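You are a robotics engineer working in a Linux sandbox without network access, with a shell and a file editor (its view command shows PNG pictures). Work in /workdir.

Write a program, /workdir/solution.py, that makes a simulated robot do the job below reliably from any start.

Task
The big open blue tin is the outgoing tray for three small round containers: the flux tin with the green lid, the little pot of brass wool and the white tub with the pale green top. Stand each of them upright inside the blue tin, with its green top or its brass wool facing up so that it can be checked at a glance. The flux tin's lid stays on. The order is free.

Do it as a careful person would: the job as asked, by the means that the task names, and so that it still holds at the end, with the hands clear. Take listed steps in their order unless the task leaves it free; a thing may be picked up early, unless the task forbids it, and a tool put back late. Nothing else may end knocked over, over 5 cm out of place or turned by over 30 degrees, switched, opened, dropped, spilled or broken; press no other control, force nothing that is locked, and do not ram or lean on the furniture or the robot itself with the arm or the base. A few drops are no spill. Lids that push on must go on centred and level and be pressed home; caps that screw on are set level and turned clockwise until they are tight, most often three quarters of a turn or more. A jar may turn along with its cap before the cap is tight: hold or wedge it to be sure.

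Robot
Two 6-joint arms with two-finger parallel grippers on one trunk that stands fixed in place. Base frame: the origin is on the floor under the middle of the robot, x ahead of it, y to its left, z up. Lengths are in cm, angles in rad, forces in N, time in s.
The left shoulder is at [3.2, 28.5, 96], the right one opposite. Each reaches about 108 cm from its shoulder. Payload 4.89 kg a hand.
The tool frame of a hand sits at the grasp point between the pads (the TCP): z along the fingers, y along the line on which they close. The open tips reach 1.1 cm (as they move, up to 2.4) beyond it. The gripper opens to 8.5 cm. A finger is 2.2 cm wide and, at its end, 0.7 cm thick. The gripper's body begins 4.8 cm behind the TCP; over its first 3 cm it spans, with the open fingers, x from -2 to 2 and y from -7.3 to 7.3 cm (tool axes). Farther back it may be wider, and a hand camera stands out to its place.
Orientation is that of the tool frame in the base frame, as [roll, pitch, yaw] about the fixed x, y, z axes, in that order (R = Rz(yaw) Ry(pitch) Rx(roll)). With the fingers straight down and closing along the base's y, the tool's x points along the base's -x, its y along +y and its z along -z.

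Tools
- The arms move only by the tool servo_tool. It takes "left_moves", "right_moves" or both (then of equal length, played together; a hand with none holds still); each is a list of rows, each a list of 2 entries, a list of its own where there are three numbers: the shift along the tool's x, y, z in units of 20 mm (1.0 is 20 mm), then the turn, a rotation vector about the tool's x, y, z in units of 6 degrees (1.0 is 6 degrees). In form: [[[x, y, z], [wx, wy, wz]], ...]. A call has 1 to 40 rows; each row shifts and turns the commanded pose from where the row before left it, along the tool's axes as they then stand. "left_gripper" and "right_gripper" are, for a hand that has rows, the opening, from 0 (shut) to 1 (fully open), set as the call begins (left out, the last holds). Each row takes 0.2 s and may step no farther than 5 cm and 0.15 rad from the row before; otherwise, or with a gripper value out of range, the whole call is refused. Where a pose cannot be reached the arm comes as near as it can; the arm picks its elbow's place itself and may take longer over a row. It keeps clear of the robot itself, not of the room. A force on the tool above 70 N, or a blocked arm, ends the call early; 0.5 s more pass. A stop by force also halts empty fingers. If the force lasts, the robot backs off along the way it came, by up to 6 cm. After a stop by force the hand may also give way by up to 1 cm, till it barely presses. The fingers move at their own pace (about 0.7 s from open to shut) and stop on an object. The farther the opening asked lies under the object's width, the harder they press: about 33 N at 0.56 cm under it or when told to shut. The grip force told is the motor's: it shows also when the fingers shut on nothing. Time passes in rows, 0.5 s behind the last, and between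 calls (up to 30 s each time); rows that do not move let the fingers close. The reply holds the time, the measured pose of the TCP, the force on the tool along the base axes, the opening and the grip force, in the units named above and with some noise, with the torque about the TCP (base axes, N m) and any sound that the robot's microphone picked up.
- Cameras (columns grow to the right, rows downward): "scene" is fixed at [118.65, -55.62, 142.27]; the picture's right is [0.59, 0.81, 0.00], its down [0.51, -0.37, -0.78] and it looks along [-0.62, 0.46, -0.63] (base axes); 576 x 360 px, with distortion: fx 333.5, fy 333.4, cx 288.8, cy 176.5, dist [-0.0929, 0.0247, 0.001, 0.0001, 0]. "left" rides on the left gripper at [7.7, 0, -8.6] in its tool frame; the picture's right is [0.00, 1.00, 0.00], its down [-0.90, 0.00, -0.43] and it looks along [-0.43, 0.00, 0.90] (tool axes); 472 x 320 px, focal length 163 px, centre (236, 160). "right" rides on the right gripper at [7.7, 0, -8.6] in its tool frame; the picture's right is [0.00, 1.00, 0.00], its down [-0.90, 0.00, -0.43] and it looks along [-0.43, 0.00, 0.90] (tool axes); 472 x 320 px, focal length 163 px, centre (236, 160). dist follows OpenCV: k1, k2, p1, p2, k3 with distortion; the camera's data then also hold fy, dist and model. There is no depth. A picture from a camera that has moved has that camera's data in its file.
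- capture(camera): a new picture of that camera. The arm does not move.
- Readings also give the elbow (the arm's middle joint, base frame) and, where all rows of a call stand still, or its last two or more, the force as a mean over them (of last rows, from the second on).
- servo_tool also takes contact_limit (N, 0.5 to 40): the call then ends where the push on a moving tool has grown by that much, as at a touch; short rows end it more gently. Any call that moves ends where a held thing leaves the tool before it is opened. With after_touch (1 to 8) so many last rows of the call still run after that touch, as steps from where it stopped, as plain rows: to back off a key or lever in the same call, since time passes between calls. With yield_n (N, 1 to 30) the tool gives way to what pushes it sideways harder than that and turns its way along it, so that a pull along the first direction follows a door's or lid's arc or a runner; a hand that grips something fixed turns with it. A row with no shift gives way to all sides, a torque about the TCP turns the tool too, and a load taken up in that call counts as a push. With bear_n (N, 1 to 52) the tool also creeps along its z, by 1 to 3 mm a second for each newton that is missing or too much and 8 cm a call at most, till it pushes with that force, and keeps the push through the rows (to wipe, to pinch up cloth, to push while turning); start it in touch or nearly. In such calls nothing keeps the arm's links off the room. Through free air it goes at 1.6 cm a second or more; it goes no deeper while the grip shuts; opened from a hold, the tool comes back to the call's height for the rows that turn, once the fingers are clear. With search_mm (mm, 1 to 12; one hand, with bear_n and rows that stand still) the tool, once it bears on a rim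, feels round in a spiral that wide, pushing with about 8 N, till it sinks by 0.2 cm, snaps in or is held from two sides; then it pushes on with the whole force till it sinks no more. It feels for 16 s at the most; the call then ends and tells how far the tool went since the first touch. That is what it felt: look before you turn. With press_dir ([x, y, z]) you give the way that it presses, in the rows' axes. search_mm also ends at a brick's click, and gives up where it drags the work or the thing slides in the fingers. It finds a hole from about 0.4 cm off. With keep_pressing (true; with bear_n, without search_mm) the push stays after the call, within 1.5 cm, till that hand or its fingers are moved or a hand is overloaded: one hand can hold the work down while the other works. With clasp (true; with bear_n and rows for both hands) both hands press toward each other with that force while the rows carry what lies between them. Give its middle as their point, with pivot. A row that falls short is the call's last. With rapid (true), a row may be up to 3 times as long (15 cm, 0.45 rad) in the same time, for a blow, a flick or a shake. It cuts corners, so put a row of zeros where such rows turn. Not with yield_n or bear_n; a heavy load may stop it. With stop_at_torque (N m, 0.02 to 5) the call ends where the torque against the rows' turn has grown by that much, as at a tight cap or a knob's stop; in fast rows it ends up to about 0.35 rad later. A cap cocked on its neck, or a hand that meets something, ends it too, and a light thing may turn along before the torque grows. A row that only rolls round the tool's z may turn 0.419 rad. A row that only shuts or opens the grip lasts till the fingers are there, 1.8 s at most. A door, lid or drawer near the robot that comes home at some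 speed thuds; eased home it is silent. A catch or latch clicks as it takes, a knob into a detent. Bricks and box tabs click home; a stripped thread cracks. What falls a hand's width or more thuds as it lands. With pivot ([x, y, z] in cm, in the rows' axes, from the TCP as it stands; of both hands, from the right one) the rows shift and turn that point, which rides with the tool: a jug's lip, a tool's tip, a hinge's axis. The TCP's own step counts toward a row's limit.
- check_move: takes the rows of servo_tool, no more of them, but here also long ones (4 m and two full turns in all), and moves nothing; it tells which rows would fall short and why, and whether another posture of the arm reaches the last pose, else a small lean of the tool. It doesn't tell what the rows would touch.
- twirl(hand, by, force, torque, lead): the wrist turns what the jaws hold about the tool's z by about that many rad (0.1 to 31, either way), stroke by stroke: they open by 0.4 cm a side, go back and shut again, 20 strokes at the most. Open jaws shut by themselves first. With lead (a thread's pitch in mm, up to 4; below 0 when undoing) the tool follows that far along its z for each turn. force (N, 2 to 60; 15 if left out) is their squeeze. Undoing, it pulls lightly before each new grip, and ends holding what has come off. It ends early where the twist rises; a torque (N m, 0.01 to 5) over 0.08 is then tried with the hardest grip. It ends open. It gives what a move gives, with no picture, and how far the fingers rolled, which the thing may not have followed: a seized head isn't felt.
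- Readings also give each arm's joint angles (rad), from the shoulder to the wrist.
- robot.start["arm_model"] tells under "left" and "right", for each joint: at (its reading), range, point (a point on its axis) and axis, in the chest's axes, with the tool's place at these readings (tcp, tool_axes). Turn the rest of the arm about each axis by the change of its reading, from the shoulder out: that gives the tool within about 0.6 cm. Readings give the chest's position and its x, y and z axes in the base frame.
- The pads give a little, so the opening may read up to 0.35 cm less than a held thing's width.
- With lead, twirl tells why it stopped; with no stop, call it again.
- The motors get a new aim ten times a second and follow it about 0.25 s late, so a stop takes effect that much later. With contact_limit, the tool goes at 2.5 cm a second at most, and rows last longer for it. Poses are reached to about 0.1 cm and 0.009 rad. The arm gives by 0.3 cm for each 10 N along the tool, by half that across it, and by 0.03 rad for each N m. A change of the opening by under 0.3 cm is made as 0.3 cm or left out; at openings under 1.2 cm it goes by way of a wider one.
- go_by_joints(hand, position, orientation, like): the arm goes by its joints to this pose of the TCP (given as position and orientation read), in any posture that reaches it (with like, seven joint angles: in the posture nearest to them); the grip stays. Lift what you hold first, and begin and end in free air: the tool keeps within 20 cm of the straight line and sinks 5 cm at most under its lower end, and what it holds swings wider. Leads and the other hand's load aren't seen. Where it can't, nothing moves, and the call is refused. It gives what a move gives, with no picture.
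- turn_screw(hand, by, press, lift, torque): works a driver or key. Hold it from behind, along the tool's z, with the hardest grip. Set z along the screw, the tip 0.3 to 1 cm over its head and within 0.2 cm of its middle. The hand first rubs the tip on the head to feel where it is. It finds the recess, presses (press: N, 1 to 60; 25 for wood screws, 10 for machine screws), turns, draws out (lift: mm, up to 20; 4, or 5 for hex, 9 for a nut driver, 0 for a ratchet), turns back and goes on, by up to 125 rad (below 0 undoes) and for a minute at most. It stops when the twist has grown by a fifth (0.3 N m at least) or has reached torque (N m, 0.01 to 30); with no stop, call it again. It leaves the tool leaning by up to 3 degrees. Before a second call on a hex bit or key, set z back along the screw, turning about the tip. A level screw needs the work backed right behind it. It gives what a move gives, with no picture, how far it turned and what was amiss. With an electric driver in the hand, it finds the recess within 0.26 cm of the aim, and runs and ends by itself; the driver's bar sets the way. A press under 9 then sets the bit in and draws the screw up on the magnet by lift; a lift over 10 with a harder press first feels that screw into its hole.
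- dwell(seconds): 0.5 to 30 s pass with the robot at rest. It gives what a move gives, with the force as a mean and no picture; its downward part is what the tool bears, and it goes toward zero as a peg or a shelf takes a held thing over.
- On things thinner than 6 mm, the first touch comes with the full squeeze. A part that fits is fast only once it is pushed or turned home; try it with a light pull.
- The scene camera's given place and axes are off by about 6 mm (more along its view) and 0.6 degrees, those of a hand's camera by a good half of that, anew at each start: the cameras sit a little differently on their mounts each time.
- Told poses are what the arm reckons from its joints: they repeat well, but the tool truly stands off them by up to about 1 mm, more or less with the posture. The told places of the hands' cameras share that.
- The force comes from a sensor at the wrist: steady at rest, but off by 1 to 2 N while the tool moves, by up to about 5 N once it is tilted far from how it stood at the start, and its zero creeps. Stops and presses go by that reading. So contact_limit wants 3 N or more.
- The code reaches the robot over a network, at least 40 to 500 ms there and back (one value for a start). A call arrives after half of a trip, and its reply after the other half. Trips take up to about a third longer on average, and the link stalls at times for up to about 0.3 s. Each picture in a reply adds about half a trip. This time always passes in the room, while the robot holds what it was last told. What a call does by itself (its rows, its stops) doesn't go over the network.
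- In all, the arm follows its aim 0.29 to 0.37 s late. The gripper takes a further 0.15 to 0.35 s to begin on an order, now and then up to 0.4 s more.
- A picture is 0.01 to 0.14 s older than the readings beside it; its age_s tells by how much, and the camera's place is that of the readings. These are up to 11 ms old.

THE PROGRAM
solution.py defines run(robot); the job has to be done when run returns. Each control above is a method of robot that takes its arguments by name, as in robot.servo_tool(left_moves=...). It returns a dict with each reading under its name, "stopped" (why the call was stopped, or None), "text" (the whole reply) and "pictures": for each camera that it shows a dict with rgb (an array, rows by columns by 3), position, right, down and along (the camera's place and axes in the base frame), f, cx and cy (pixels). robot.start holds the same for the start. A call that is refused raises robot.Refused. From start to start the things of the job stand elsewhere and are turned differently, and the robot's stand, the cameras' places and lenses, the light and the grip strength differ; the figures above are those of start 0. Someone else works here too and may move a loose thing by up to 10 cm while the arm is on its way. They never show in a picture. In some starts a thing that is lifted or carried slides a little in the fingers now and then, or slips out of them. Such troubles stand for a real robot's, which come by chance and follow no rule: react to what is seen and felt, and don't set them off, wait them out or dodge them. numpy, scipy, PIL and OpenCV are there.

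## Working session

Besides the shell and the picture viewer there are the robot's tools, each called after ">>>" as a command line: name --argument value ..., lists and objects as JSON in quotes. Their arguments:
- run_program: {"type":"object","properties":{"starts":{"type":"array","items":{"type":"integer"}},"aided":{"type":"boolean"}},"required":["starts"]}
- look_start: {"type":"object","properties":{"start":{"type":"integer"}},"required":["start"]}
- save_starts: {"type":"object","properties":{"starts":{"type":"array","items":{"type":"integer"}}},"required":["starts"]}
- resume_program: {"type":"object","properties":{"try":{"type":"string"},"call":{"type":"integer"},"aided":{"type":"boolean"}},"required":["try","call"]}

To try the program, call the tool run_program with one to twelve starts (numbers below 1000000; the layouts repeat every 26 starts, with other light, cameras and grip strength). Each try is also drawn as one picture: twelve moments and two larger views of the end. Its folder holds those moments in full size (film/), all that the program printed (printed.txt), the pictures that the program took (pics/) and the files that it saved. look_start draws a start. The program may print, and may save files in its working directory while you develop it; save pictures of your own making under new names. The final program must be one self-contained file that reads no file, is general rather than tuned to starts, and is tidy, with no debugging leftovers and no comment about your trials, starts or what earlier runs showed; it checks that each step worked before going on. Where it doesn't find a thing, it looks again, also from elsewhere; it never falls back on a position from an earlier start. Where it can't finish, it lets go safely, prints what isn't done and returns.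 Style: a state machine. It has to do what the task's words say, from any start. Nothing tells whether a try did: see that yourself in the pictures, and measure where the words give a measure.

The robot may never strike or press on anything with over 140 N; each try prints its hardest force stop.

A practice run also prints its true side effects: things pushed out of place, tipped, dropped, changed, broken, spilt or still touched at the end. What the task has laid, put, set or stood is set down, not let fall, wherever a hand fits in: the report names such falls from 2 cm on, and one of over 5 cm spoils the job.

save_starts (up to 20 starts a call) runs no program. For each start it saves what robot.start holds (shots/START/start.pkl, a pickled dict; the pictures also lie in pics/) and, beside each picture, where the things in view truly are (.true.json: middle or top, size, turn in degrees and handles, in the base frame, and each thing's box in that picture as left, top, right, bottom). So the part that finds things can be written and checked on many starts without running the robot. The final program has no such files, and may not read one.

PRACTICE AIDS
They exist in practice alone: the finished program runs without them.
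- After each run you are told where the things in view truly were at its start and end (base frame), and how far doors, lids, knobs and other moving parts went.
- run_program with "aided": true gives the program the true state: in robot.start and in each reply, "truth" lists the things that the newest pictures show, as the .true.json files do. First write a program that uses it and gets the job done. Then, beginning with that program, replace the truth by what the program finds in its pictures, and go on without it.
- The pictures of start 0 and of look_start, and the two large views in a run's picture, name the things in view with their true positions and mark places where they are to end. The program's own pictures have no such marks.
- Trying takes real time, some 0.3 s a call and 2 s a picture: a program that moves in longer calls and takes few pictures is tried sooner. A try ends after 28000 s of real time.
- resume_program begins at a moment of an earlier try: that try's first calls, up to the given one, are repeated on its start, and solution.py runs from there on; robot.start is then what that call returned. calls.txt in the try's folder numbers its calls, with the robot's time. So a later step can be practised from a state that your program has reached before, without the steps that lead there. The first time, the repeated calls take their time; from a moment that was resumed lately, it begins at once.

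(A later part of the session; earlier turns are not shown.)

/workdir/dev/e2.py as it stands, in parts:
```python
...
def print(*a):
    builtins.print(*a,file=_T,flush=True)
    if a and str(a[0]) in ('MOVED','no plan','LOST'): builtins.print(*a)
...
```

>>> run_program --starts '[10,11,12,15,16,17,18,19]' --aided true

```text
start 10: the program ran to its end; ended at 197 s after 102 calls; force stops 0; side effects: none; picture: runs/018_start10/film.png
truly, at the start (base frame, cm): flux tin middle [86.3, -12.7, 76.9], turned -45.0 degrees; spares tin middle [60.5, -2.3, 80.2], turned 132.0 degrees; brass wool tip cleaner middle [35.2, 12.6, 77.2], turned 80.0 degrees; tub of degreasing paste middle [83.7, -27.7, 77.2], turned -131.0 degrees; voltmeter dial middle [69.7, 27.3, 79.3], turned to 0.0 degrees (shut 0.0, open 90.0); black meter lead middle [59.5, 28.8, 76.3]; brass wool middle [35.2, 12.6, 78.1], slid to -0.0 (shut 0.0, open 1.1); red meter lead middle [70.7, 14.6, 76.3]; blue voltmeter middle [70.7, 28.3, 77.4], turned -45.0 degrees; six volt battery middle [47.4, 39.6, 81.3], turned -48.0 degrees; red meter probe middle [75.9, 22.9, 76.6], turned -135.0 degrees; six volt battery middle [51.9, 43.6, 81.3], turned -44.0 degrees; black meter clip middle [68.2, 36.4, 76.6], turned -45.0 degrees; six volt battery middle [56.4, 47.5, 81.3], turned -40.0 degrees
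truly, at the end (base frame, cm): flux tin middle [56.2, -4.9, 77.3], turned 74.0 degrees; spares tin middle [60.5, -2.3, 80.2], turned 132.0 degrees; brass wool tip cleaner middle [64.1, -5.8, 77.6], turned -103.0 degrees; tub of degreasing paste middle [60.0, 2.0, 77.6], turned -171.0 degrees; six volt battery middle [47.4, 39.6, 81.3], turned -48.0 degrees; six volt battery middle [51.9, 43.6, 81.3], turned -44.0 degrees; six volt battery middle [56.4, 47.5, 81.3], turned -40.0 degrees; black meter lead middle [59.5, 28.8, 76.3]; black meter clip middle [68.2, 36.4, 76.6], turned -45.0 degrees; screw dish middle [70.0, 55.9, 78.1], turned -45.0 degrees; voltmeter dial middle [69.7, 27.3, 79.3], turned to 0.0 degrees (shut 0.0, open 90.0); blue voltmeter middle [70.7, 28.3, 77.4], turned -45.0 degrees
truly, parts that move: voltmeter dial turns from 0 (shut) to 90 (open) degrees: 0 at the start, 0 to 0 on the way, 0 at the end; brass wool slides from 0 (shut) to 11 (open) mm: -0 at the start, -0 to 0.1 on the way, -0 at the end; new power switch button slides from 0 (shut) to 3 (open) mm: -0 at the start, -0 to -0 on the way, -0 at the end; torch slider slides from 0 (shut) to 7 (open) mm: 0 at the start, 0 to 0 on the way, 0 at the end
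FAULT noseat pot
The pot of brass wool slipped out of the fingers.
surv insp G carr alig put_ reco sear OK OK OK choo fini

start 11: the program ran to its end; ended at 330 s after 161 calls; force stops 0; side effects: none; picture: runs/018_start11/film.png
truly, at the start (base frame, cm): flux tin middle [100.4, -12.7, 76.9], turned -45.0 degrees; spares tin middle [71.0, -0.7, 80.2], turned -134.0 degrees; brass wool tip cleaner middle [61.1, 13.7, 77.2], turned -146.0 degrees; tub of degreasing paste middle [110.2, -34.6, 77.2], turned 39.0 degrees; brass wool middle [61.1, 13.7, 78.1], slid to -0.0 (shut 0.0, open 1.1); six volt battery middle [61.5, 39.6, 81.3], turned -48.0 degrees; black meter lead middle [73.6, 28.8, 76.3]; six volt battery middle [66.0, 43.6, 81.3], turned -44.0 degrees; voltmeter dial middle [83.9, 27.3, 79.3], turned to 0.0 degrees (shut 0.0, open 90.0); red meter lead middle [84.8, 14.6, 76.3]; blue voltmeter middle [84.9, 28.3, 77.4], turned -45.0 degrees; six volt battery middle [70.6, 47.5, 81.3], turned -40.0 degrees; black meter clip middle [82.3, 36.4, 76.6], turned -45.0 degrees; red meter probe middle [90.0, 22.9, 76.6], turned -135.0 degrees
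truly, at the end (base frame, cm): flux tin middle [76.8, 0.1, 77.3], turned -16.0 degrees; spares tin middle [71.0, -0.7, 80.2], turned -134.0 degrees; brass wool tip cleaner middle [70.8, -5.3, 77.6], turned -147.0 degrees; tub of degreasing paste middle [68.8, 2.8, 77.6], turned 150.0 degrees; six volt battery middle [61.5, 39.6, 81.3], turned -48.0 degrees; six volt battery middle [66.0, 43.6, 81.3], turned -44.0 degrees; six volt battery middle [70.6, 47.5, 81.3], turned -40.0 degrees
truly, parts that move: brass wool slides from 0 (shut) to 11 (open) mm: -0 at the start, -0 to -0 on the way, -0 at the end; voltmeter dial turns from 0 (shut) to 90 (open) degrees: 0 at the start, 0 to 0 on the way, 0 at the end; new power switch button slides from 0 (shut) to 3 (open) mm: -0 at the start, -0 to -0 on the way, -0 at the end; torch slider slides from 0 (shut) to 7 (open) mm: 0 at the start, 0 to 0 on the way, 0 at the end; soldering iron switch turns from -12 (shut) to 12 (open) degrees: -12 at the start, -12 to -12 on the way, -12 at the end; power strip switch turns from -12 (shut) to 12 (open) degrees: 12 at the start, 12 to 12 on the way, 12 at the end; worn power switch button slides from 0 (shut) to 3 (open) mm: -0 at the start, -0 to -0 on the way, -0 at the end
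FAULT noseat flux
surv insp h d OK h OK h G carr alig put_ insp G alig lowe rele insp G alig lowe rele insp OK choo fini

start 12: the program ran to its end; ended at 272 s after 147 calls; force stops 0; side effects: none; picture: runs/018_start12/film.png
truly, at the start (base frame, cm): flux tin middle [89.8, -16.2, 76.9], turned -45.0 degrees; spares tin middle [65.6, -8.7, 80.2], turned -121.0 degrees; brass wool tip cleaner middle [40.7, 7.5, 77.2], turned 121.0 degrees; tub of degreasing paste middle [100.4, -37.9, 77.2], turned 9.0 degrees; black meter lead middle [63.0, 25.3, 76.3]; voltmeter dial middle [73.2, 23.8, 79.3], turned to 0.0 degrees (shut 0.0, open 90.0); six volt battery middle [50.9, 36.1, 81.3], turned -48.0 degrees; brass wool middle [40.7, 7.5, 78.1], slid to -0.0 (shut 0.0, open 1.1); six volt battery middle [55.4, 40.0, 81.3], turned -44.0 degrees; blue voltmeter middle [74.2, 24.8, 77.4], turned -45.0 degrees; red meter lead middle [74.2, 11.1, 76.3]; red meter probe middle [79.4, 19.4, 76.6], turned -135.0 degrees; black meter clip middle [71.7, 32.9, 76.6], turned -45.0 degrees; six volt battery middle [59.9, 44.0, 81.3], turned -40.0 degrees; bulb cap middle [85.2, 42.1, 84.9], turned -45.0 degrees; bulb cap middle [89.7, 37.6, 84.9], turned -45.0 degrees
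truly, at the end (base frame, cm): spares tin middle [65.6, -8.7, 80.2], turned -121.0 degrees; brass wool tip cleaner middle [69.1, -12.3, 77.6], turned -105.0 degrees; tub of degreasing paste middle [65.3, -5.1, 77.6], turned 18.0 degrees; six volt battery middle [50.9, 36.1, 81.3], turned -48.0 degrees; six volt battery middle [55.4, 40.0, 81.3], turned -44.0 degrees; six volt battery middle [59.9, 44.0, 81.3], turned -40.0 degrees; black meter lead middle [63.0, 25.3, 76.3]; black meter clip middle [71.7, 32.9, 76.6], turned -45.0 degrees
truly, parts that move: voltmeter dial turns from 0 (shut) to 90 (open) degrees: 0 at the start, 0 to 0 on the way, 0 at the end; brass wool slides from 0 (shut) to 11 (open) mm: -0 at the start, -0 to -0 on the way, -0 at the end; new power switch button slides from 0 (shut) to 3 (open) mm: -0 at the start, -0 to -0 on the way, -0 at the end; torch slider slides from 0 (shut) to 7 (open) mm: 0 at the start, 0 to 0 on the way, 0 at the end; worn power switch button slides from 0 (shut) to 3 (open) mm: -0 at the start, -0 to -0 on the way, -0 at the end; power strip switch turns from -12 (shut) to 12 (open) degrees: 12 at the start, 12 to 12 on the way, 12 at the end; soldering iron switch turns from -12 (shut) to 12 (open) degrees: -12 at the start, -12 to -12 on the way, -12 at the end
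FAULT blind tub
The white tub slipped out of the fingers.
The white tub slipped out of the fingers.
The white tub slipped out of the fingers.
surv insp choo sear OK G reco sear G reco sear G carr reco sear OK OK choo fini

start 15: the program ran to its end; ended at 292 s after 117 calls; force stops 0; side effects: none; picture: runs/018_start15/film.png
truly, at the start (base frame, cm): flux tin middle [93.3, -5.6, 76.9], turned -45.0 degrees; spares tin middle [72.4, -1.7, 80.2], turned -39.0 degrees; brass wool tip cleaner middle [62.0, 19.2, 77.2], turned 158.0 degrees; tub of degreasing paste middle [103.7, -19.4, 77.2], turned -152.0 degrees; voltmeter dial middle [76.8, 34.4, 79.3], turned to 0.0 degrees (shut 0.0, open 90.0); brass wool middle [62.0, 19.2, 78.1], slid to -0.0 (shut 0.0, open 1.1); black meter lead middle [66.5, 35.9, 76.3]; blue voltmeter middle [77.8, 35.4, 77.4], turned -45.0 degrees; red meter lead middle [77.7, 21.7, 76.3]; red meter probe middle [83.0, 30.0, 76.6], turned -135.0 degrees; six volt battery middle [54.4, 46.7, 81.3], turned -48.0 degrees; black meter clip middle [75.3, 43.5, 76.6], turned -45.0 degrees; six volt battery middle [59.0, 50.7, 81.3], turned -44.0 degrees; six volt battery middle [63.5, 54.6, 81.3], turned -40.0 degrees; bulb cap middle [88.7, 52.7, 84.9], turned -45.0 degrees; bulb cap middle [93.2, 48.2, 84.9], turned -45.0 degrees
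truly, at the end (base frame, cm): flux tin middle [67.2, -3.2, 77.3], turned 65.0 degrees; spares tin middle [72.4, -1.7, 80.2], turned -39.0 degrees; brass wool tip cleaner middle [74.7, -6.5, 77.6], turned -86.0 degrees; tub of degreasing paste middle [73.4, 1.8, 77.6], turned -92.0 degrees; six volt battery middle [54.4, 46.7, 81.3], turned -48.0 degrees; six volt battery middle [59.0, 50.7, 81.3], turned -44.0 degrees; six volt battery middle [63.5, 54.6, 81.3], turned -40.0 degrees; black meter lead middle [66.5, 35.9, 76.3]
truly, parts that move: voltmeter dial turns from 0 (shut) to 90 (open) degrees: 0 at the start, 0 to 0 on the way, 0 at the end; brass wool slides from 0 (shut) to 11 (open) mm: -0 at the start, -0 to -0 on the way, -0 at the end; torch slider slides from 0 (shut) to 7 (open) mm: 0 at the start, 0 to 0 on the way, 0 at the end; new power switch button slides from 0 (shut) to 3 (open) mm: -0 at the start, -0 to -0 on the way, -0 at the end
FAULT blindtray pot
surv sear insp h OK OK OK choo fini

start 16: the program ran to its end; ended at 319 s after 150 calls; force stops 0; side effects: none; picture: runs/018_start16/film.png
truly, at the start (base frame, cm): flux tin middle [86.3, -12.7, 76.9], turned -45.0 degrees; spares tin middle [60.9, -2.8, 80.2], turned 75.0 degrees; brass wool tip cleaner middle [48.9, 15.4, 77.2], turned -50.0 degrees; tub of degreasing paste middle [89.7, -27.6, 77.2], turned -24.0 degrees; brass wool middle [48.9, 15.4, 78.1], slid to -0.0 (shut 0.0, open 1.1); voltmeter dial middle [69.7, 27.3, 79.3], turned to 0.0 degrees (shut 0.0, open 90.0); red meter lead middle [70.7, 14.6, 76.3]; black meter lead middle [59.5, 28.8, 76.3]; blue voltmeter middle [70.7, 28.3, 77.4], turned -45.0 degrees; red meter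 probe middle [75.9, 22.9, 76.6], turned -135.0 degrees; six volt battery middle [47.4, 39.6, 81.3], turned -48.0 degrees; black meter clip middle [68.2, 36.4, 76.6], turned -45.0 degrees; six volt battery middle [51.9, 43.6, 81.3], turned -44.0 degrees; flux tin lid middle [86.3, -12.7, 77.6], turned -45.0 degrees; six volt battery middle [56.4, 47.5, 81.3], turned -40.0 degrees; bulb cap middle [86.2, 41.1, 84.9], turned -45.0 degrees
truly, at the end (base frame, cm): flux tin middle [64.2, 1.0, 77.3], turned 175.0 degrees; spares tin middle [60.9, -2.8, 80.2], turned 75.0 degrees; brass wool tip cleaner middle [63.8, -6.8, 77.6], turned 60.0 degrees; tub of degreasing paste middle [56.9, -2.1, 77.6], turned 36.0 degrees; six volt battery middle [47.4, 39.6, 81.3], turned -48.0 degrees; six volt battery middle [51.9, 43.6, 81.3], turned -44.0 degrees; six volt battery middle [56.4, 47.5, 81.3], turned -40.0 degrees; black meter lead middle [59.5, 28.8, 76.3]; black meter clip middle [68.2, 36.4, 76.6], turned -45.0 degrees; screw dish middle [70.0, 55.9, 78.1], turned -45.0 degrees; voltmeter dial middle [69.7, 27.3, 79.3], turned to 0.0 degrees (shut 0.0, open 90.0); blue voltmeter middle [70.7, 28.3, 77.4], turned -45.0 degrees
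truly, parts that move: brass wool slides from 0 (shut) to 11 (open) mm: -0 at the start, -0 to -0 on the way, -0 at the end; voltmeter dial turns from 0 (shut) to 90 (open) degrees: 0 at the start, 0 to 0 on the way, 0 at the end; new power switch button slides from 0 (shut) to 3 (open) mm: -0 at the start, -0 to -0 on the way, -0 at the end; power strip switch turns from -12 (shut) to 12 (open) degrees: 12 at the start, 12 to 12 on the way, 12 at the end
FAULT rim flux
The flux tin slipped out of the fingers.
surv insp OK OK G carr alig reco sear G set_ turn sear OK choo fini

start 17: the program ran to its end; ended at 748 s after 310 calls; force stops 0; side effects: paste tub tipped; paste tub was dropped, not set down; picture: runs/018_start17/film.png
truly, at the start (base frame, cm): flux tin middle [89.8, -16.3, 76.9], turned -45.0 degrees; spares tin middle [62.8, -0.4, 80.2], turned 140.0 degrees; brass wool tip cleaner middle [52.3, 12.2, 77.2], turned -129.0 degrees; tub of degreasing paste middle [96.3, -37.6, 77.2], turned -118.0 degrees; voltmeter dial middle [73.3, 23.8, 79.3], turned to 0.0 degrees (shut 0.0, open 90.0); brass wool middle [52.3, 12.2, 78.1], slid to -0.0 (shut 0.0, open 1.1); red meter lead middle [74.2, 11.1, 76.3]; black meter lead middle [63.0, 25.3, 76.3]; blue voltmeter middle [74.2, 24.7, 77.4], turned -45.0 degrees; red meter probe middle [79.4, 19.3, 76.6], turned -135.0 degrees; black meter clip middle [71.7, 32.8, 76.6], turned -45.0 degrees; six volt battery middle [50.9, 36.1, 81.3], turned -48.0 degrees; six volt battery middle [55.4, 40.0, 81.3], turned -44.0 degrees; six volt battery middle [60.0, 44.0, 81.3], turned -40.0 degrees; bulb cap middle [89.7, 37.5, 84.9], turned -45.0 degrees; bulb cap middle [85.2,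 42.1, 84.9], turned -45.0 degrees
truly, at the end (base frame, cm): flux tin middle [59.7, 2.0, 77.3], turned -14.0 degrees; spares tin middle [62.8, -0.4, 80.2], turned 140.0 degrees; brass wool tip cleaner middle [66.7, -3.4, 77.6], turned -68.0 degrees; tub of degreasing paste middle [65.4, -5.9, 82.7], turned -101.0 degrees; six volt battery middle [50.9, 36.1, 81.3], turned -48.0 degrees; six volt battery middle [55.4, 40.0, 81.3], turned -44.0 degrees; six volt battery middle [60.0, 44.0, 81.3], turned -40.0 degrees; black meter lead middle [63.0, 25.3, 76.3]; black meter clip middle [71.7, 32.8, 76.6], turned -45.0 degrees; screw dish middle [73.5, 52.3, 78.1], turned -45.0 degrees
truly, parts that move: voltmeter dial turns from 0 (shut) to 90 (open) degrees: 0 at the start, 0 to 0 on the way, 0 at the end; brass wool slides from 0 (shut) to 11 (open) mm: -0 at the start, -0 to 3.3 on the way, 3.3 at the end; new power switch button slides from 0 (shut) to 3 (open) mm: -0 at the start, -0 to -0 on the way, -0 at the end; torch slider slides from 0 (shut) to 7 (open) mm: 0 at the start, 0 to 0 on the way, 0 at the end; soldering iron switch turns from -12 (shut) to 12 (open) degrees: -12 at the start, -12 to -12 on the way, -12 at the end; power strip switch turns from -12 (shut) to 12 (open) degrees: 12 at the start, 12 to 12 on the way, 12 at the end; worn power switch button slides from 0 (shut) to 3 (open) mm: -0 at the start, -0 to -0 on the way, -0 at the end
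FAULT rim tub
The white tub slipped out of the fingers.
The white tub slipped out of the fingers.
The pot of brass wool is nowhere to be seen standing flat.
The pot of brass wool is nowhere to be seen standing flat.
NOT done: stand the pot of brass wool in the blue tin.
NOT done: stand the white tub in the blue tin.
surv insp h d OK G reco sear G carr alig reco sear OK choo sear choo sear choo sear choo sear choo sear choo sear choo fini

start 18: the program ran to its end; ended at 427 s after 232 calls; force stops 0; side effects: none; picture: runs/018_start18/film.png
truly, at the start (base frame, cm): spares tin middle [61.2, 2.0, 80.2], turned 142.0 degrees; brass wool tip cleaner middle [47.4, 17.5, 77.2], turned 169.0 degrees; tub of degreasing paste middle [84.0, -18.8, 77.2], turned 34.0 degrees; brass wool middle [47.4, 17.5, 78.1], slid to -0.0 (shut 0.0, open 1.1); six volt battery middle [50.9, 43.2, 81.3], turned -48.0 degrees; black meter lead middle [63.0, 32.4, 76.3]; six volt battery middle [55.4, 47.1, 81.3], turned -44.0 degrees; voltmeter dial middle [73.2, 30.9, 79.3], turned to 0.0 degrees (shut 0.0, open 90.0); blue voltmeter middle [74.2, 31.8, 77.4], turned -45.0 degrees; six volt battery middle [59.9, 51.1, 81.3], turned -40.0 degrees; red meter lead middle [74.2, 18.2, 76.3]; black meter clip middle [71.7, 39.9, 76.6], turned -45.0 degrees; red meter probe middle [79.4, 26.4, 76.6], turned -135.0 degrees
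truly, at the end (base frame, cm): flux tin middle [56.1, 0.0, 77.3], turned 81.0 degrees; spares tin middle [61.3, 2.0, 80.2], turned 142.0 degrees; brass wool tip cleaner middle [64.0, -2.1, 77.6], turned -175.0 degrees; tub of degreasing paste middle [61.5, 5.8, 77.6], turned -1.0 degrees; six volt battery middle [50.9, 43.2, 81.3], turned -48.0 degrees; six volt battery middle [55.4, 47.1, 81.3], turned -44.0 degrees; six volt battery middle [59.9, 51.1, 81.3], turned -40.0 degrees; black meter lead middle [63.0, 32.4, 76.3]; black meter clip middle [71.7, 39.9, 76.6], turned -45.0 degrees; voltmeter dial middle [73.2, 30.9, 79.3], turned to 0.0 degrees (shut 0.0, open 90.0)
truly, parts that move: brass wool slides from 0 (shut) to 11 (open) mm: -0 at the start, -0 to 2.9 on the way, -0 at the end; voltmeter dial turns from 0 (shut) to 90 (open) degrees: 0 at the start, 0 to 0 on the way, 0 at the end; new power switch button slides from 0 (shut) to 3 (open) mm: -0 at the start, -0 to -0 on the way, -0 at the end
FAULT rim pot
The pot of brass wool slipped out of the fingers.
The pot of brass wool slipped out of the fingers.
The white tub slipped out of the fingers.
The white tub slipped out of the fingers.
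The white tub slipped out of the fingers.
surv insp h G carr reco sear G carr alig reco sear G set_ turn sear OK G reco sear G reco sear G reco sear OK OK choo fini

start 19: the program ran to its end; ended at 1509 s after 550 calls; force stops 0; side effects: none; picture: runs/018_start19/film.png
truly, at the start (base frame, cm): flux tin middle [89.8, -9.2, 76.9], turned -45.0 degrees; spares tin middle [65.2, 0.5, 80.2], turned 61.0 degrees; brass wool tip cleaner middle [47.2, 16.8, 77.2], turned -120.0 degrees; tub of degreasing paste middle [94.5, -20.0, 77.2], turned 31.0 degrees; black meter lead middle [63.0, 32.4, 76.3]; six volt battery middle [50.9, 43.2, 81.3], turned -48.0 degrees; brass wool middle [47.2, 16.8, 78.1], slid to -0.0 (shut 0.0, open 1.1); voltmeter dial middle [73.2, 30.9, 79.3], turned to 0.0 degrees (shut 0.0, open 90.0); six volt battery middle [55.4, 47.1, 81.3], turned -44.0 degrees; blue voltmeter middle [74.2, 31.8, 77.4], turned -45.0 degrees; black meter clip middle [71.7, 39.9, 76.6], turned -45.0 degrees; red meter lead middle [74.2, 18.2, 76.3]; six volt battery middle [59.9, 51.1, 81.3], turned -40.0 degrees; red meter probe middle [79.4, 26.4, 76.6], turned -135.0 degrees; bulb cap middle [85.2, 49.2, 84.9], turned -45.0 degrees; bulb cap middle [89.7, 44.7, 84.9], turned -45.0 degrees
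truly, at the end (base frame, cm): flux tin middle [62.0, 4.2, 77.3], turned 35.0 degrees; spares tin middle [65.2, 0.5, 80.2], turned 61.0 degrees; brass wool tip cleaner middle [68.8, -3.1, 77.6], turned 15.0 degrees; tub of degreasing paste middle [71.5, -6.3, 85.7], turned 72.0 degrees; six volt battery middle [50.9, 43.2, 81.3], turned -48.0 degrees; six volt battery middle [55.4, 47.1, 81.3], turned -44.0 degrees; six volt battery middle [59.9, 51.1, 81.3], turned -40.0 degrees; black meter lead middle [63.0, 32.4, 76.3]; black meter clip middle [71.7, 39.9, 76.6], turned -45.0 degrees; voltmeter dial middle [73.2, 30.9, 79.3], turned to 0.0 degrees (shut 0.0, open 90.0)
truly, parts that move: brass wool slides from 0 (shut) to 11 (open) mm: -0 at the start, -0 to -0 on the way, -0 at the end; voltmeter dial turns from 0 (shut) to 90 (open) degrees: 0 at the start, 0 to 0 on the way, 0 at the end; new power switch button slides from 0 (shut) to 3 (open) mm: -0 at the start, -0 to -0 on the way, -0 at the end; torch slider slides from 0 (shut) to 7 (open) mm: 0 at the start, 0 to 0 on the way, 0 at the end; soldering iron switch turns from -12 (shut) to 12 (open) degrees: -12 at the start, -12 to -12 on the way, -12 at the end; worn power switch button slides from 0 (shut) to 3 (open) mm: -0 at the start, -0 to -0 on the way, -0 at the end
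FAULT rim tub
The white tub slipped out of the fingers.
The white tub slipped out of the fingers.
NOT done: stand the white tub in the blue tin.
surv insp OK G reco sear G carr alig reco sear h sear h sear h sear OK choo sear h sear h sear choo sear choo fini
```

```bash
cd /workdir && cat > /tmp/m2.py <<'EOF'
import re,glob,collections,sys
D=collections.defaultdict(list)
for f in sorted(glob.glob(sys.argv[1])):
    st=None
    for l in open(f):
        if l[:1].isupper(): st=l.split()[0]
        m=re.match(r'\s+pic (\d+)',l)
        if m: pic=m[1]
        m=re.match(r'\s+find (\w+) within (\d+) score ([-\d.]+)',l)
        if m and st not in('SEARCH',) and m[2]!='60': D[(st,m[1])].append((float(m[3]),f[5:-10].replace('_start','/')+'#'+pic))
for k,v in sorted(D.items()):
    v.sort(); print(k,len(v),'med',v[len(v)//2][0],' '.join(f'{a}@{b}' for a,b in v[:5]))
EOF
python3 /tmp/m2.py 'runs/01[4567]*/trace.txt'; echo; python3 /tmp/m2.py 'runs/0[01]*/trace.txt' | grep tray
```

```text
('CARRY', 'pot') 45 med 0.59 0.3@017/64#14 0.35@015/2#15 0.42@015/2#29 0.43@014/1#21 0.43@017/64#23
('CARRY', 'tray') 70 med 0.51 0.41@017/102#18 0.42@015/4#78 0.43@017/102#25 0.44@016/4#27 0.45@015/0#26
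('CARRY', 'tub') 23 med 1.0 0.4@016/9#27 0.44@017/64#23 0.58@015/2#29 0.93@016/14#49 0.93@017/107#25
('DESCEND', 'flux') 70 med 1.11 0.46@017/64#21 0.63@017/64#20 0.84@016/14#42 0.87@016/14#41 0.87@016/8#30
('DESCEND', 'pot') 78 med 0.68 0.27@017/102#5 0.4@016/9#5 0.41@014/3#6 0.41@016/9#6 0.45@017/64#5
('DESCEND', 'tub') 60 med 1.04 0.49@017/64#12 0.72@017/103#12 0.73@017/64#11 0.89@017/103#11 0.9@015/5#14
('GRIP', 'flux') 35 med 1.02 0.66@016/14#43 0.66@017/64#22 0.75@017/103#19 0.81@016/8#32 0.9@016/9#26
('GRIP', 'pot') 36 med 0.72 0.3@016/9#7 0.43@014/3#7 0.43@017/102#10 0.47@016/4#9 0.48@014/0#8
('GRIP', 'tub') 30 med 1.0 0.56@017/103#13 0.58@017/64#13 0.91@015/5#29 0.91@015/5#35 0.93@017/101#13
('HOVER', 'flux') 74 med 1.11 0.21@015/2#23 0.41@017/102#14 0.7@017/106#11 0.81@015/4#73 0.84@016/8#29
('HOVER', 'pot') 60 med 0.61 0.04@015/4#68 0.05@015/4#11 0.05@015/4#48 0.05@015/4#53 0.05@015/4#58
('HOVER', 'tub') 47 med 1.09 0.19@014/3#17 0.73@017/64#10 0.91@017/103#10 0.93@017/102#14 0.94@015/5#26
('INSPECT', 'flux') 24 med 0.98 0.2@017/64#24 0.61@016/8#39 0.65@017/101#21 0.66@016/14#50 0.82@015/0#27
('INSPECT', 'pot') 70 med 0.62 0.3@017/64#15 0.3@017/64#24 0.38@014/1#28 0.39@015/2#21 0.43@017/101#21
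('INSPECT', 'tray') 107 med 0.51 0.25@017/64#3 0.37@017/65#3 0.38@017/64#24 0.4@016/13#3 0.41@017/102#3
('INSPECT', 'tub') 59 med 0.86 0.02@017/64#24 0.04@017/101#22 0.05@017/64#16 0.06@017/64#25 0.08@017/106#29
('LOWER', 'tub') 1 med 1.01 1.01@017/106#17
('PUT_BACK', 'tub') 1 med 0.21 0.21@014/3#15
('SET_ASIDE', 'tub') 1 med 0.08 0.08@014/3#14

('CARRY', 'tray') 390 med 0.49 0.22@018/19#112 0.24@010/49#89 0.24@010/49#90 0.25@010/49#88 0.28@018/19#113
('INSPECT', 'tray') 426 med 0.52 0.25@017/64#3 0.27@013/64#3 0.29@018/19#114 0.35@018/19#115 0.37@013/65#3
('LIFT', 'tray') 25 med 0.94 0.1@012/58#26 0.35@012/61#31 0.4@012/59#23 0.42@012/58#19 0.74@012/55#25
```

```bash
cd /workdir && cp dev/main.py solution.py && wc -l solution.py && sed -n 1,470p solution.py
```

```text
900 solution.py
"""Stand the white tub, the flux tin and the pot of brass wool upright in the blue tin.

Lengths are in cm, angles in rad and places in the robot's base frame.
The file has four parts: the things, seeing, moving and planning, and the state machine.
"""
import itertools
from collections import Counter, defaultdict
from enum import Enum, auto
from typing import NamedTuple

import cv2
import numpy as np
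from scipy.spatial.transform import Rotation


# ---------------------------------------------------------------- the things

class Thing(NamedTuple):
    """An upright cylinder, and the score from which a close look at it is believed."""
    name: str
    radius: float
    height: float
    sure: float


TRAY = Thing("blue tin", 9.8, 8.5, 0.24)
TUB = Thing("white tub", 4.0, 2.5, 0.45)
FLUX = Thing("flux tin", 2.9, 2.0, 0.42)
POT = Thing("pot of brass wool", 3.1, 2.4, 0.28)
CONTAINERS = (POT, TUB, FLUX)
LOOKALIKE = {TUB: FLUX, FLUX: TUB}
UNDERSIDE_SURE = 0.45

BENCH = 76.0
RIM = BENCH + TRAY.height
TRAY_FLOOR = BENCH + 0.4
TRAY_INSIDE = 9.55
WORK_CENTRE, WORK_RADIUS = np.array([70.0, -5.0]), 60.0
UP = np.array([0.0, 0.0, 1.0])


def direction(angle):
    return np.stack([np.cos(angle), np.sin(angle), np.zeros_like(angle)], -1)


def distance(a, b):
    """Distance as seen from above."""
    return np.linalg.norm(np.asarray(a)[..., :2] - np.asarray(b)[..., :2], axis=-1)


def lifted(xy, z):
    """The points at height z over xy."""
    return np.pad(np.asarray(xy)[..., :2], [(0, 0)] * (np.ndim(xy) - 1) + [(0, 1)]) + UP * np.asarray(z)[..., None]


def ramp(value, low, high):
    return np.clip((value - low) / (high - low), 0, 1)


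# ---------------------------------------------------------------- seeing

class Face(Enum):
    """What to look for. A top that shines white gives the place, but does not tell which side is up."""
    TOP = auto()
    TOP_OR_GLARE = auto()
    UNDERSIDE = auto()


class Sighting(NamedTuple):
    score: float
    xy: np.ndarray


class View:
    """A picture that can be read at points of the room."""

    def __init__(self, picture):
        self.picture = picture
        self.position = np.array(picture["position"], float)
        self.axes = np.array([picture["right"], picture["down"], picture["along"]], float)
        self.logs = np.log(picture["rgb"].astype(np.float32) + 10)

    def project(self, points):
        x, y, depth = np.moveaxis((points - self.position) @ self.axes.T, -1, 0)
        x, y = (np.clip(v / np.maximum(depth, 1e-3), -2, 2) for v in (x, y))
        k1, k2, p1, p2, k3 = self.picture.get("dist", np.zeros(5))
        r2 = x * x + y * y
        gain = 1 + r2 * (k1 + r2 * (k2 + r2 * k3))
        x, y = x * gain + 2 * p1 * x * y + p2 * (r2 + 2 * x * x), y * gain + p1 * (r2 + 2 * y * y) + 2 * p2 * x * y
        f = self.picture["f"]
        return self.picture["cx"] + f * x - 0.5, self.picture["cy"] + self.picture.get("fy", f) * y - 0.5

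    def tones(self, points):
        """Brightness, redness and blueness (logarithms) at a 2-D array of points; NaN outside the picture."""
        u, v = (c.astype(np.float32) for c in self.project(points))
        red, green, blue = cv2.split(cv2.remap(self.logs, u, v, cv2.INTER_LINEAR, borderValue=(np.nan,) * 3))
        return np.stack([green, red - green, blue - green], -1)

    def pixel_size(self, point):
        return np.linalg.norm(point - self.position) / self.picture["f"]


def colour_match(thing, tones):
    """From 0 to 1, how well each point has the colour of a container's top or of the tray's wall."""
    light, red, blue = np.moveaxis(tones, -1, 0)
    green, warm = -(red + blue) / 2, red - blue
    if thing is TUB:
        match = ramp(green, 0.02, 0.10) * ramp(warm, -0.25, -0.08) * ramp(red, 0.08, 0.0) * ramp(light, 4.3, 4.8)
    elif thing is FLUX:
        match = ramp(green, 0.04, 0.14) * ramp(warm, 0.22, 0.05) * ramp(blue, 0.0, -0.1)
    elif thing is POT:
        match = (ramp(blue, -0.2, -0.45) * ramp(blue, -1.25, -1.0) * ramp(red, -0.02, 0.08)
                 * ramp(warm - 2.5 * red, -0.1, 0.1) * ramp(light, 5.3, 5.0))
    else:
        match = ramp(blue, 0.08, 0.25) * ramp(warm, -0.12, -0.3)
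    return np.nan_to_num(match)


def ring_mean(image, inner, outer, cell, weight=np.ones_like):
    """The mean of a plan view over a ring round each cell, weighted by a function of the bearing."""
    size = int(outer / cell) + 1
    x, y = np.meshgrid(*[np.arange(-size, size + 1) * cell] * 2)
    radius = np.hypot(x, y)
    ring = ramp(radius, inner - cell / 2, inner + cell / 2) * ramp(radius, outer + cell / 2, outer - cell / 2)
    kernel = ring / ring.sum() * weight(np.arctan2(y, x))
    return cv2.filter2D(image.astype(np.float32), -1, kernel, borderType=cv2.BORDER_CONSTANT)


def roundness(tones, radius, cell):
    """Up to 1, how much of a circle of about this radius round each cell runs along an edge."""
    smooth = cv2.GaussianBlur(tones * np.float32((1, 2, 2)), (5, 5), 0.8)
    dy, dx = (np.nan_to_num(d) for d in np.gradient(smooth, axis=(0, 1)))
    xx, yy, xy = (dx * dx).sum(-1), (dy * dy).sum(-1), (dx * dy).sum(-1)
    strength = xx + yy + 0.04 ** 2
    shares = [ring_mean((xx - yy) / strength, r - cell, r + cell, cell, lambda a: np.cos(2 * a))
              + ring_mean(2 * xy / strength, r - cell, r + cell, cell, lambda a: np.sin(2 * a))
              for r in radius * np.array([0.96, 0.99, 1.02])]
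    return np.maximum(cv2.GaussianBlur(np.max(shares, 0), (0, 0), 0.7), 0)


def face_matches(thing, face, tones):
    """Maps, each from 0 to 1, of the points that may belong to this face of a container."""
    darkest_channel = tones[..., 0] + np.minimum(tones[..., 1:].min(-1), 0)
    if face is Face.UNDERSIDE:
        return [np.nan_to_num(ramp(np.linalg.norm(tones[..., 1:], axis=-1), 0.3, 0.18))]
    glares = ((5.0, 5.3), (5.4, 5.55)) if face is Face.TOP_OR_GLARE and thing in LOOKALIKE else ()
    top = colour_match(thing, tones)
    return [top] + [np.fmax(top, ramp(darkest_channel, *glare)) for glare in glares]


def likeness(view, thing, face, plan, floor, cell):
    """For each place of a plan grid, how much the view looks as if the thing stood there with that face up."""
    top = floor + thing.height
    tones = view.tones(lifted(plan, top))
    if thing is TRAY:
        wall = colour_match(thing, view.tones(lifted(plan, top - 3.0)))
        support = (ring_mean(wall, thing.radius - 0.5, thing.radius + 0.5, cell)
                   - ring_mean(colour_match(thing, tones), -1, thing.radius - 1, cell)
                   + roundness(view.tones(lifted(plan, TRAY_FLOOR)), TRAY_INSIDE, cell))
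    else:
        spill = 0.15 if face is Face.UNDERSIDE else 0.7
        support = np.max([ring_mean(match, -1, thing.radius - 0.5, cell)
                          - spill * ring_mean(match, thing.radius + 0.3, thing.radius + 1.5, cell)
                          for match in face_matches(thing, face, cv2.GaussianBlur(tones, (0, 0), 0.15 / cell))], 0)
    return roundness(tones, thing.radius, cell) * (0.15 + support)


def find(view, thing, near, within, floor=BENCH, face=Face.TOP):
    """The best match for the thing round a place, other than where its lookalike matches better."""
    cell = float(np.clip(view.pixel_size(lifted(near, floor + thing.height)), max(0.08, within / 100), 0.3))
    count = int((within + thing.radius + 3) / cell)
    plan = near + np.stack(np.meshgrid(*[np.arange(-count, count + 1) * cell] * 2), -1)
    score = likeness(view, thing, face, plan, floor, cell) * (distance(plan, near) <= within)
    if thing in LOOKALIKE:
        rival = likeness(view, LOOKALIKE[thing], face, plan, floor, cell)
        score *= score > cv2.dilate(rival, np.ones((int(6 / cell),) * 2))
    best = np.unravel_index(score.argmax(), score.shape)
    return Sighting(float(score[best]), plan[best])


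def pad_offset(view, xyz, axes, opening):
    """How far along the tool's y a hand camera shows the open pads from where they are; None if unclear."""
    shift, along = np.meshgrid(np.arange(-1.0, 1.0, 0.02), np.linspace(-1.2, 0.7, 20))
    offsets = []
    for side in (-1, 1):
        points = np.stack([np.full_like(shift, -1.1), side * (opening / 2 + shift), along], -1)
        light = np.median(view.tones(xyz + points @ axes.T)[..., 0], 0)
        darkening = -np.gradient(cv2.GaussianBlur(light[None], (0, 0), 2)[0])
        if darkening.max() < 0.04:
            return None
        offsets.append(side * shift[0, darkening.argmax()])
    return np.mean(offsets)


# ---------------------------------------------------------------- moving and planning

FULL_OPENING = 8.5
TRAVEL_HEIGHT = RIM + 6.0
LOOK_HEIGHT = RIM + 10.0
HEADINGS = np.radians(np.arange(0, 360, 5.0))
LEANS = np.radians(np.arange(10, 46, 5.0))
BEST_LEAN = np.radians(25)
TURNING_LEANS = np.radians([50, -40])
STILL = [[[0, 0, 0], [0, 0, 0]]] * 2


class Pose(NamedTuple):
    """One pose of the tool, or an array of them, with the pads side by side at one height.

    The heading is the bearing of the camera's side of the hand; the fingers lean that way from straight down.
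    """
    xyz: np.ndarray
    heading: np.ndarray
    lean: np.ndarray

    def axes(self):
        heading, lean = np.broadcast_arrays(self.heading, self.lean)
        ahead = direction(heading)
        cos, sin = np.cos(lean)[..., None], np.sin(lean)[..., None]
        x, z = ahead * cos + UP * sin, ahead * sin - UP * cos
        return np.stack([x, np.cross(z, x), z], -1)

    def shifted(self, ahead=0.0, up=0.0):
        return self._replace(xyz=self.xyz + direction(self.heading) * np.asarray(ahead)[..., None] + UP * up)

    def at_height(self, z):
        return self._replace(xyz=lifted(self.xyz, z))

    def pick(self, index):
        return Pose(*(part[index] for part in self))


class Arm:
    """One arm, with its gripper and its camera."""

    def __init__(self, robot, side):
        self.robot, self.side, self.reading = robot, side, robot.start
        self.pad_offsets = []
        model = robot.start["arm_model"][side]
        chest = np.array(robot.start["chest position"])
        point, axis, tcp = np.array(model["point"]) + chest, np.array(model["axis"]), np.array(model["tcp"]) + chest
        self.shoulder = lifted(point[0], point[1, 2])
        self.span = sum(np.linalg.norm(np.cross(point[b] - point[a], axis[1])) for a, b in ((1, 3), (3, 4)))
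        self.side_link = (point[6] - point[0]) @ axis[1]
        self.wrist_link = abs((point[6] - point[5]) @ axis[5])
        self.hand_link = abs((tcp - point[5]) @ axis[6])
        self.roll_limit = model["range"][6][1]
        self.parking = np.array([40.0, np.copysign(44.0, self.shoulder[1]), RIM + 21.5])

    def read(self, name):
        return self.reading[f"{self.side}_{name}"]

    def frame(self):
        return np.array(self.read("position")), Rotation.from_euler("xyz", self.read("orientation")).as_matrix()

    def pose(self):
        xyz, axes = self.frame()
        return Pose(xyz, np.arctan2(axes[0, 1], -axes[1, 1]), np.arctan2(axes[2, 0], -axes[2, 2]))

    def posture(self, pose):
        """The arm's length to spare at a pose, the wrist's roll to spare, and the heading within the wrist's range."""
        axes = pose.axes()
        wrist = pose.xyz - self.hand_link * axes[..., 2] - self.shoulder
        bearing = np.arctan2(wrist[..., 1], wrist[..., 0])
        bearing -= np.arcsin(np.clip(self.side_link / distance(wrist, (0, 0)), -1, 1))
        across = direction(bearing + np.pi / 2)
        link = np.cross(axes[..., 2], across)
        link /= np.linalg.norm(link, axis=-1, keepdims=True)
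        slack = self.span - np.linalg.norm(wrist - self.side_link * across - self.wrist_link * link, axis=-1)
        roll = np.arccos(np.clip(-(link * axes[..., 0]).sum(-1), -1, 1))
        return slack, self.roll_limit - roll, bearing + (pose.heading - bearing) % (2 * np.pi)

    def reaches(self, pose, margin=0.5):
        """Whether the arm can take a pose, and keeps clear of the other arm's parking place in it."""
        slack, spare_roll, _ = self.posture(pose)
        wrist = pose.xyz - self.hand_link * pose.axes()[..., 2]
        apart = np.minimum(*(distance(point, self.parking * (1, -1, 1)) for point in (pose.xyz, wrist)))
        return (slack > margin) & (slack < 0.62 * self.span) & (spare_roll > 0.06 * margin) & (apart > 25.0)

    def twist_to(self, pose):
        return abs(self.posture(pose)[2] - self.posture(self.pose())[2])

    def path(self, goal, step):
        """Poses along the straight way to the goal, drawn in where they would lie out of reach."""
        start = self.pose()
        first, last = self.posture(start)[2], self.posture(goal)[2]
        count = 1 + int(max(np.linalg.norm(goal.xyz - start.xyz) / step,
                            np.hypot(last - first, goal.lean - start.lean) / 0.13))
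        share = np.arange(1, count + 1) / count
        way = Pose(start.xyz + share[:, None] * (goal.xyz - start.xyz), first + share * (last - first),
                   start.lean + share * (goal.lean - start.lean))
        wanted = min(0.3, self.posture(start)[0], self.posture(goal)[0])
        for _ in range(4):
            inward = lifted(self.shoulder - way.xyz, 0.0) / distance(way.xyz, self.shoulder)[:, None]
            way.xyz[:-1] += (inward * np.maximum(wanted - self.posture(way)[0], 0)[:, None])[:-1]
        return way

    def servo(self, rows, **options):
        self.reading = self.robot.servo_tool(**{f"{self.side}_moves": rows}, **options)

    def move(self, goal, step=3.0, **options):
        """Go to the goal, by up to step in a row. Tells whether the tool got there unhindered."""
        way = self.path(goal, step)
        xyz, axes = self.frame()
        rows = []
        for next_xyz, next_axes in zip(way.xyz, way.axes()):
            turn = Rotation.from_matrix(axes.T @ next_axes).as_rotvec(degrees=True)
            rows.append([(axes.T @ (next_xyz - xyz) / 2).tolist(), (turn / 6).tolist()])
            xyz, axes = next_xyz, next_axes
        for first in range(0, len(rows), 40):
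            self.servo(rows[first:first + 40], **options)
            if self.reading["stopped"]:
                return False
        return np.linalg.norm(self.pose().xyz - goal.xyz) < 0.6

    def feel(self, goal, step=0.5):
        """Go slowly to the goal, and stop at a touch."""
        return self.move(goal, step, contact_limit=5)

    def rise(self):
        """Go straight up to the height of travel. Tells whether the tool is that high."""
        if self.pose().xyz[2] < TRAVEL_HEIGHT - 0.5:
            self.move(self.pose().at_height(TRAVEL_HEIGHT), 1.5)
        return self.pose().xyz[2] > TRAVEL_HEIGHT - 1.0

    def travel(self, goal):
        return self.rise() and self.move(goal)

    def park(self):
        return self.travel(Pose(self.parking, np.pi, 0.0))

    def set_opening(self, opening):
        """Drive the fingers to an opening. Tells the width at which they came to rest."""
        self.servo(STILL, **{f"{self.side}_gripper": float(np.clip(opening / FULL_OPENING, 0, 1))})
        return self.read("width")

    def look(self):
        """A view from the hand, with the camera's sideways error taken out by the sight of the open pads."""
        view = View(self.robot.capture(camera=self.side)["pictures"][self.side])
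        xyz, axes = self.frame()
        if self.read("width") > FULL_OPENING - 0.15:
            offset = pad_offset(view, xyz, axes, self.read("width"))
            if offset is not None:
                self.pad_offsets.append(offset)
        view.position -= axes[:, 1] * np.median(self.pad_offsets or [0.0])
        return view


def tip_reach(opening):
    """How far the fingertips stand beyond the TCP; they swing forward as they close."""
    return np.sqrt(5.75 ** 2 - (3.7 - (FULL_OPENING - opening) / 2) ** 2) - 3.3


def hand_points(opening):
    """Points that fill the hand's outline, in the tool's axes."""
    def box(*spans):
        return list(itertools.product(*(np.linspace(a, b, int(np.ceil((b - a) / 1.5)) + 1) for a, b in spans)))

    pad, knuckle = opening / 2, 7.3 - (FULL_OPENING - opening) / 4
    finger = (box((-1.1, 1.1), (pad, pad + 0.8), (-1.0, tip_reach(opening)))
              + box((-1.4, 1.4), (pad, pad + 1.5), (-3.0, -1.5))
              + box((-1.5, 1.5), (knuckle - 1.0, knuckle), (-9.5, -3.8)))
    body = box((-2.0, 2.0), (0.0, knuckle - 1.3), (-8.0, -4.8)) + box((-5.9, -3.5), (0.0, 2.2), (-13.0, -8.8))
    camera = box((6.3, 10.0), (0.0, 1.8), (-11.0, -8.0))
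    wrist = [(4 * np.cos(a), 4 * np.sin(a), z) for a in np.linspace(0, np.pi, 7) for z in range(-20, -7, 2)]
    half = np.array(finger + body + camera + wrist)
    return np.vstack([half, half * (1, -1, 1)])


def hand_gap(pose, opening, places, in_tray):
    """The room between the hand and the things at the given places; negative where they would meet."""
    points = pose.xyz[..., None, :] + hand_points(opening) @ np.swapaxes(pose.axes(), -1, -2)
    gaps = []
    for thing, xy in places.items():
        aside = distance(points, xy) - thing.radius
        if thing is TRAY and in_tray:
            aside = TRAY_INSIDE - distance(points, xy)
        above = points[..., 2] - (RIM if thing is TRAY else TRAY_FLOOR + thing.height)
        gap = np.hypot(np.maximum(aside, 0), np.maximum(above, 0)) + np.minimum(np.maximum(aside, above), 0)
        gaps.append(gap.min(-1))
    return np.min(gaps, 0)


def loose_opening(thing):
    return min(2 * thing.radius + 0.9, FULL_OPENING)


def holding_pose(thing, xy, heading, lean, floor):
    """The pose that holds a container standing at xy, with the fingertips just off the floor."""
    heading, lean = np.broadcast_arrays(heading, lean)
    height = 0.3 + tip_reach(2 * thing.radius - 0.3) * np.cos(lean) + 1.1 * abs(np.sin(lean))
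    back = (height - thing.height + 0.7) * np.tan(lean)
    return Pose(lifted(xy, floor + height), heading, lean).shifted(ahead=-back)


def viewpoints(arm, xy, lean, height, origin):
    """Poses from which the camera sees xy ahead of the fingers: first from the origin's side, then from others."""
    poses = Pose(lifted(xy, height), HEADINGS, np.full_like(HEADINGS, lean))
    poses = poses.shifted(ahead=-15.5 - 25 * (lean - BEST_LEAN))
    cost = distance(poses.xyz, origin) + 4 * arm.twist_to(poses)
    left = arm.reaches(poses, 1.0)
    while left.any():
        index = np.argmin(np.where(left, cost, np.inf))
        left &= np.cos(HEADINGS - HEADINGS[index]) < 0
        yield poses.pick(index)


class Grasp(NamedTuple):
    """How to take a container: the hand comes down a slide behind it, and then goes level around it."""
    arm: Arm
    heading: float
    lean: float
    slide: float
    opening: float
    floor: float


def plan_grasp(arm, thing, places, floor, barred):
    """The roomiest grasp within the arm's reach that is not near a barred heading; None if there is none."""
    in_tray = floor > BENCH
    opening = loose_opening(thing) if in_tray else FULL_OPENING
    others = {other: xy for other, xy in places.items() if other is not thing}
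    heading, lean = (grid.ravel() for grid in np.meshgrid(HEADINGS, LEANS))
    hold = holding_pose(thing, places[thing], heading, lean, floor)
    hold_gap = hand_gap(hold, opening, others, in_tray)
    usable = arm.reaches(hold) & arm.reaches(hold.at_height(TRAVEL_HEIGHT), 0.3)
    for bad in barred:
        usable &= np.cos(heading - bad) < np.cos(np.radians(25))
    merit = -3 * abs(lean - BEST_LEAN) + 0.2 * np.minimum(arm.posture(hold)[0], 2) - 0.15 * arm.twist_to(hold)
    for slide, least_gap in ((4.0, 0.7), (0.0, 0.2)):
        ready = hold.shifted(ahead=-slide)
        gap = np.minimum(hold_gap, hand_gap(ready, opening, others, in_tray))
        able = usable & arm.reaches(ready) & arm.reaches(ready.at_height(TRAVEL_HEIGHT), 0.3) & (gap > least_gap)
        if able.any():
            index = np.argmax(np.where(able, np.minimum(gap, 2.5) + merit, -np.inf))
            return Grasp(arm, heading[index], lean[index], slide, opening, floor)
    return None


def room_left(spots, thing, contents, to_come):
    """For each spot of the thing, the widest gap that the containers still to come could keep in the tray."""
    rings, rooms = [], []
    for other, arm in to_come.items():
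        ring = contents[TRAY] + direction(HEADINGS[::2])[:, :2] * (TRAY_INSIDE - other.radius - 1.4)
        above = holding_pose(other, ring, HEADINGS[::2], BEST_LEAN, TRAY_FLOOR).at_height(TRAVEL_HEIGHT)
        room = np.where(arm.reaches(above, 2.0), distance(spots[:, None], ring) - thing.radius - other.radius, -2.0)
        for third in contents.keys() - {TRAY}:
            room = np.minimum(room, distance(ring, contents[third]) - third.radius - other.radius)
        rings.append(ring)
        rooms.append(room)
    if len(rooms) < 2:
        return rooms[0].max(1) if rooms else np.inf
    between = distance(rings[0][:, None], rings[1]) - sum(other.radius for other in to_come)
    return np.minimum(np.minimum(rooms[0][:, :, None], rooms[1][:, None]), between).max((1, 2))


def plan_seat(arm, thing, lean, contents, to_come, barred):
    """The pose that sets the held thing in the tray with room for the hand and for the rest; None if there is none.

    contents gives the places of the tray and of what is in it; to_come gives the arm for each other container.
    """
    bearing, wall_gap, skew = (grid.ravel() for grid in np.meshgrid(
        HEADINGS, np.arange(0.8, 3.1, 0.3), np.radians([-15, 0, 15])))
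    spots = contents[TRAY] + direction(bearing)[:, :2] * (TRAY_INSIDE - thing.radius - wall_gap)[:, None]
    seat = holding_pose(thing, spots, bearing + skew, lean, TRAY_FLOOR)
    gap = np.minimum(wall_gap, hand_gap(seat, loose_opening(thing), contents, True))
    for other in contents.keys() - {TRAY}:
        gap = np.minimum(gap, distance(spots, contents[other]) - thing.radius - other.radius)
    able = arm.reaches(seat, 1.0) & arm.reaches(seat.at_height(TRAVEL_HEIGHT), 1.0) & (gap > 0.3)
    merit = (np.minimum(np.minimum(gap, room_left(spots, thing, contents, to_come)), 1.6)
```

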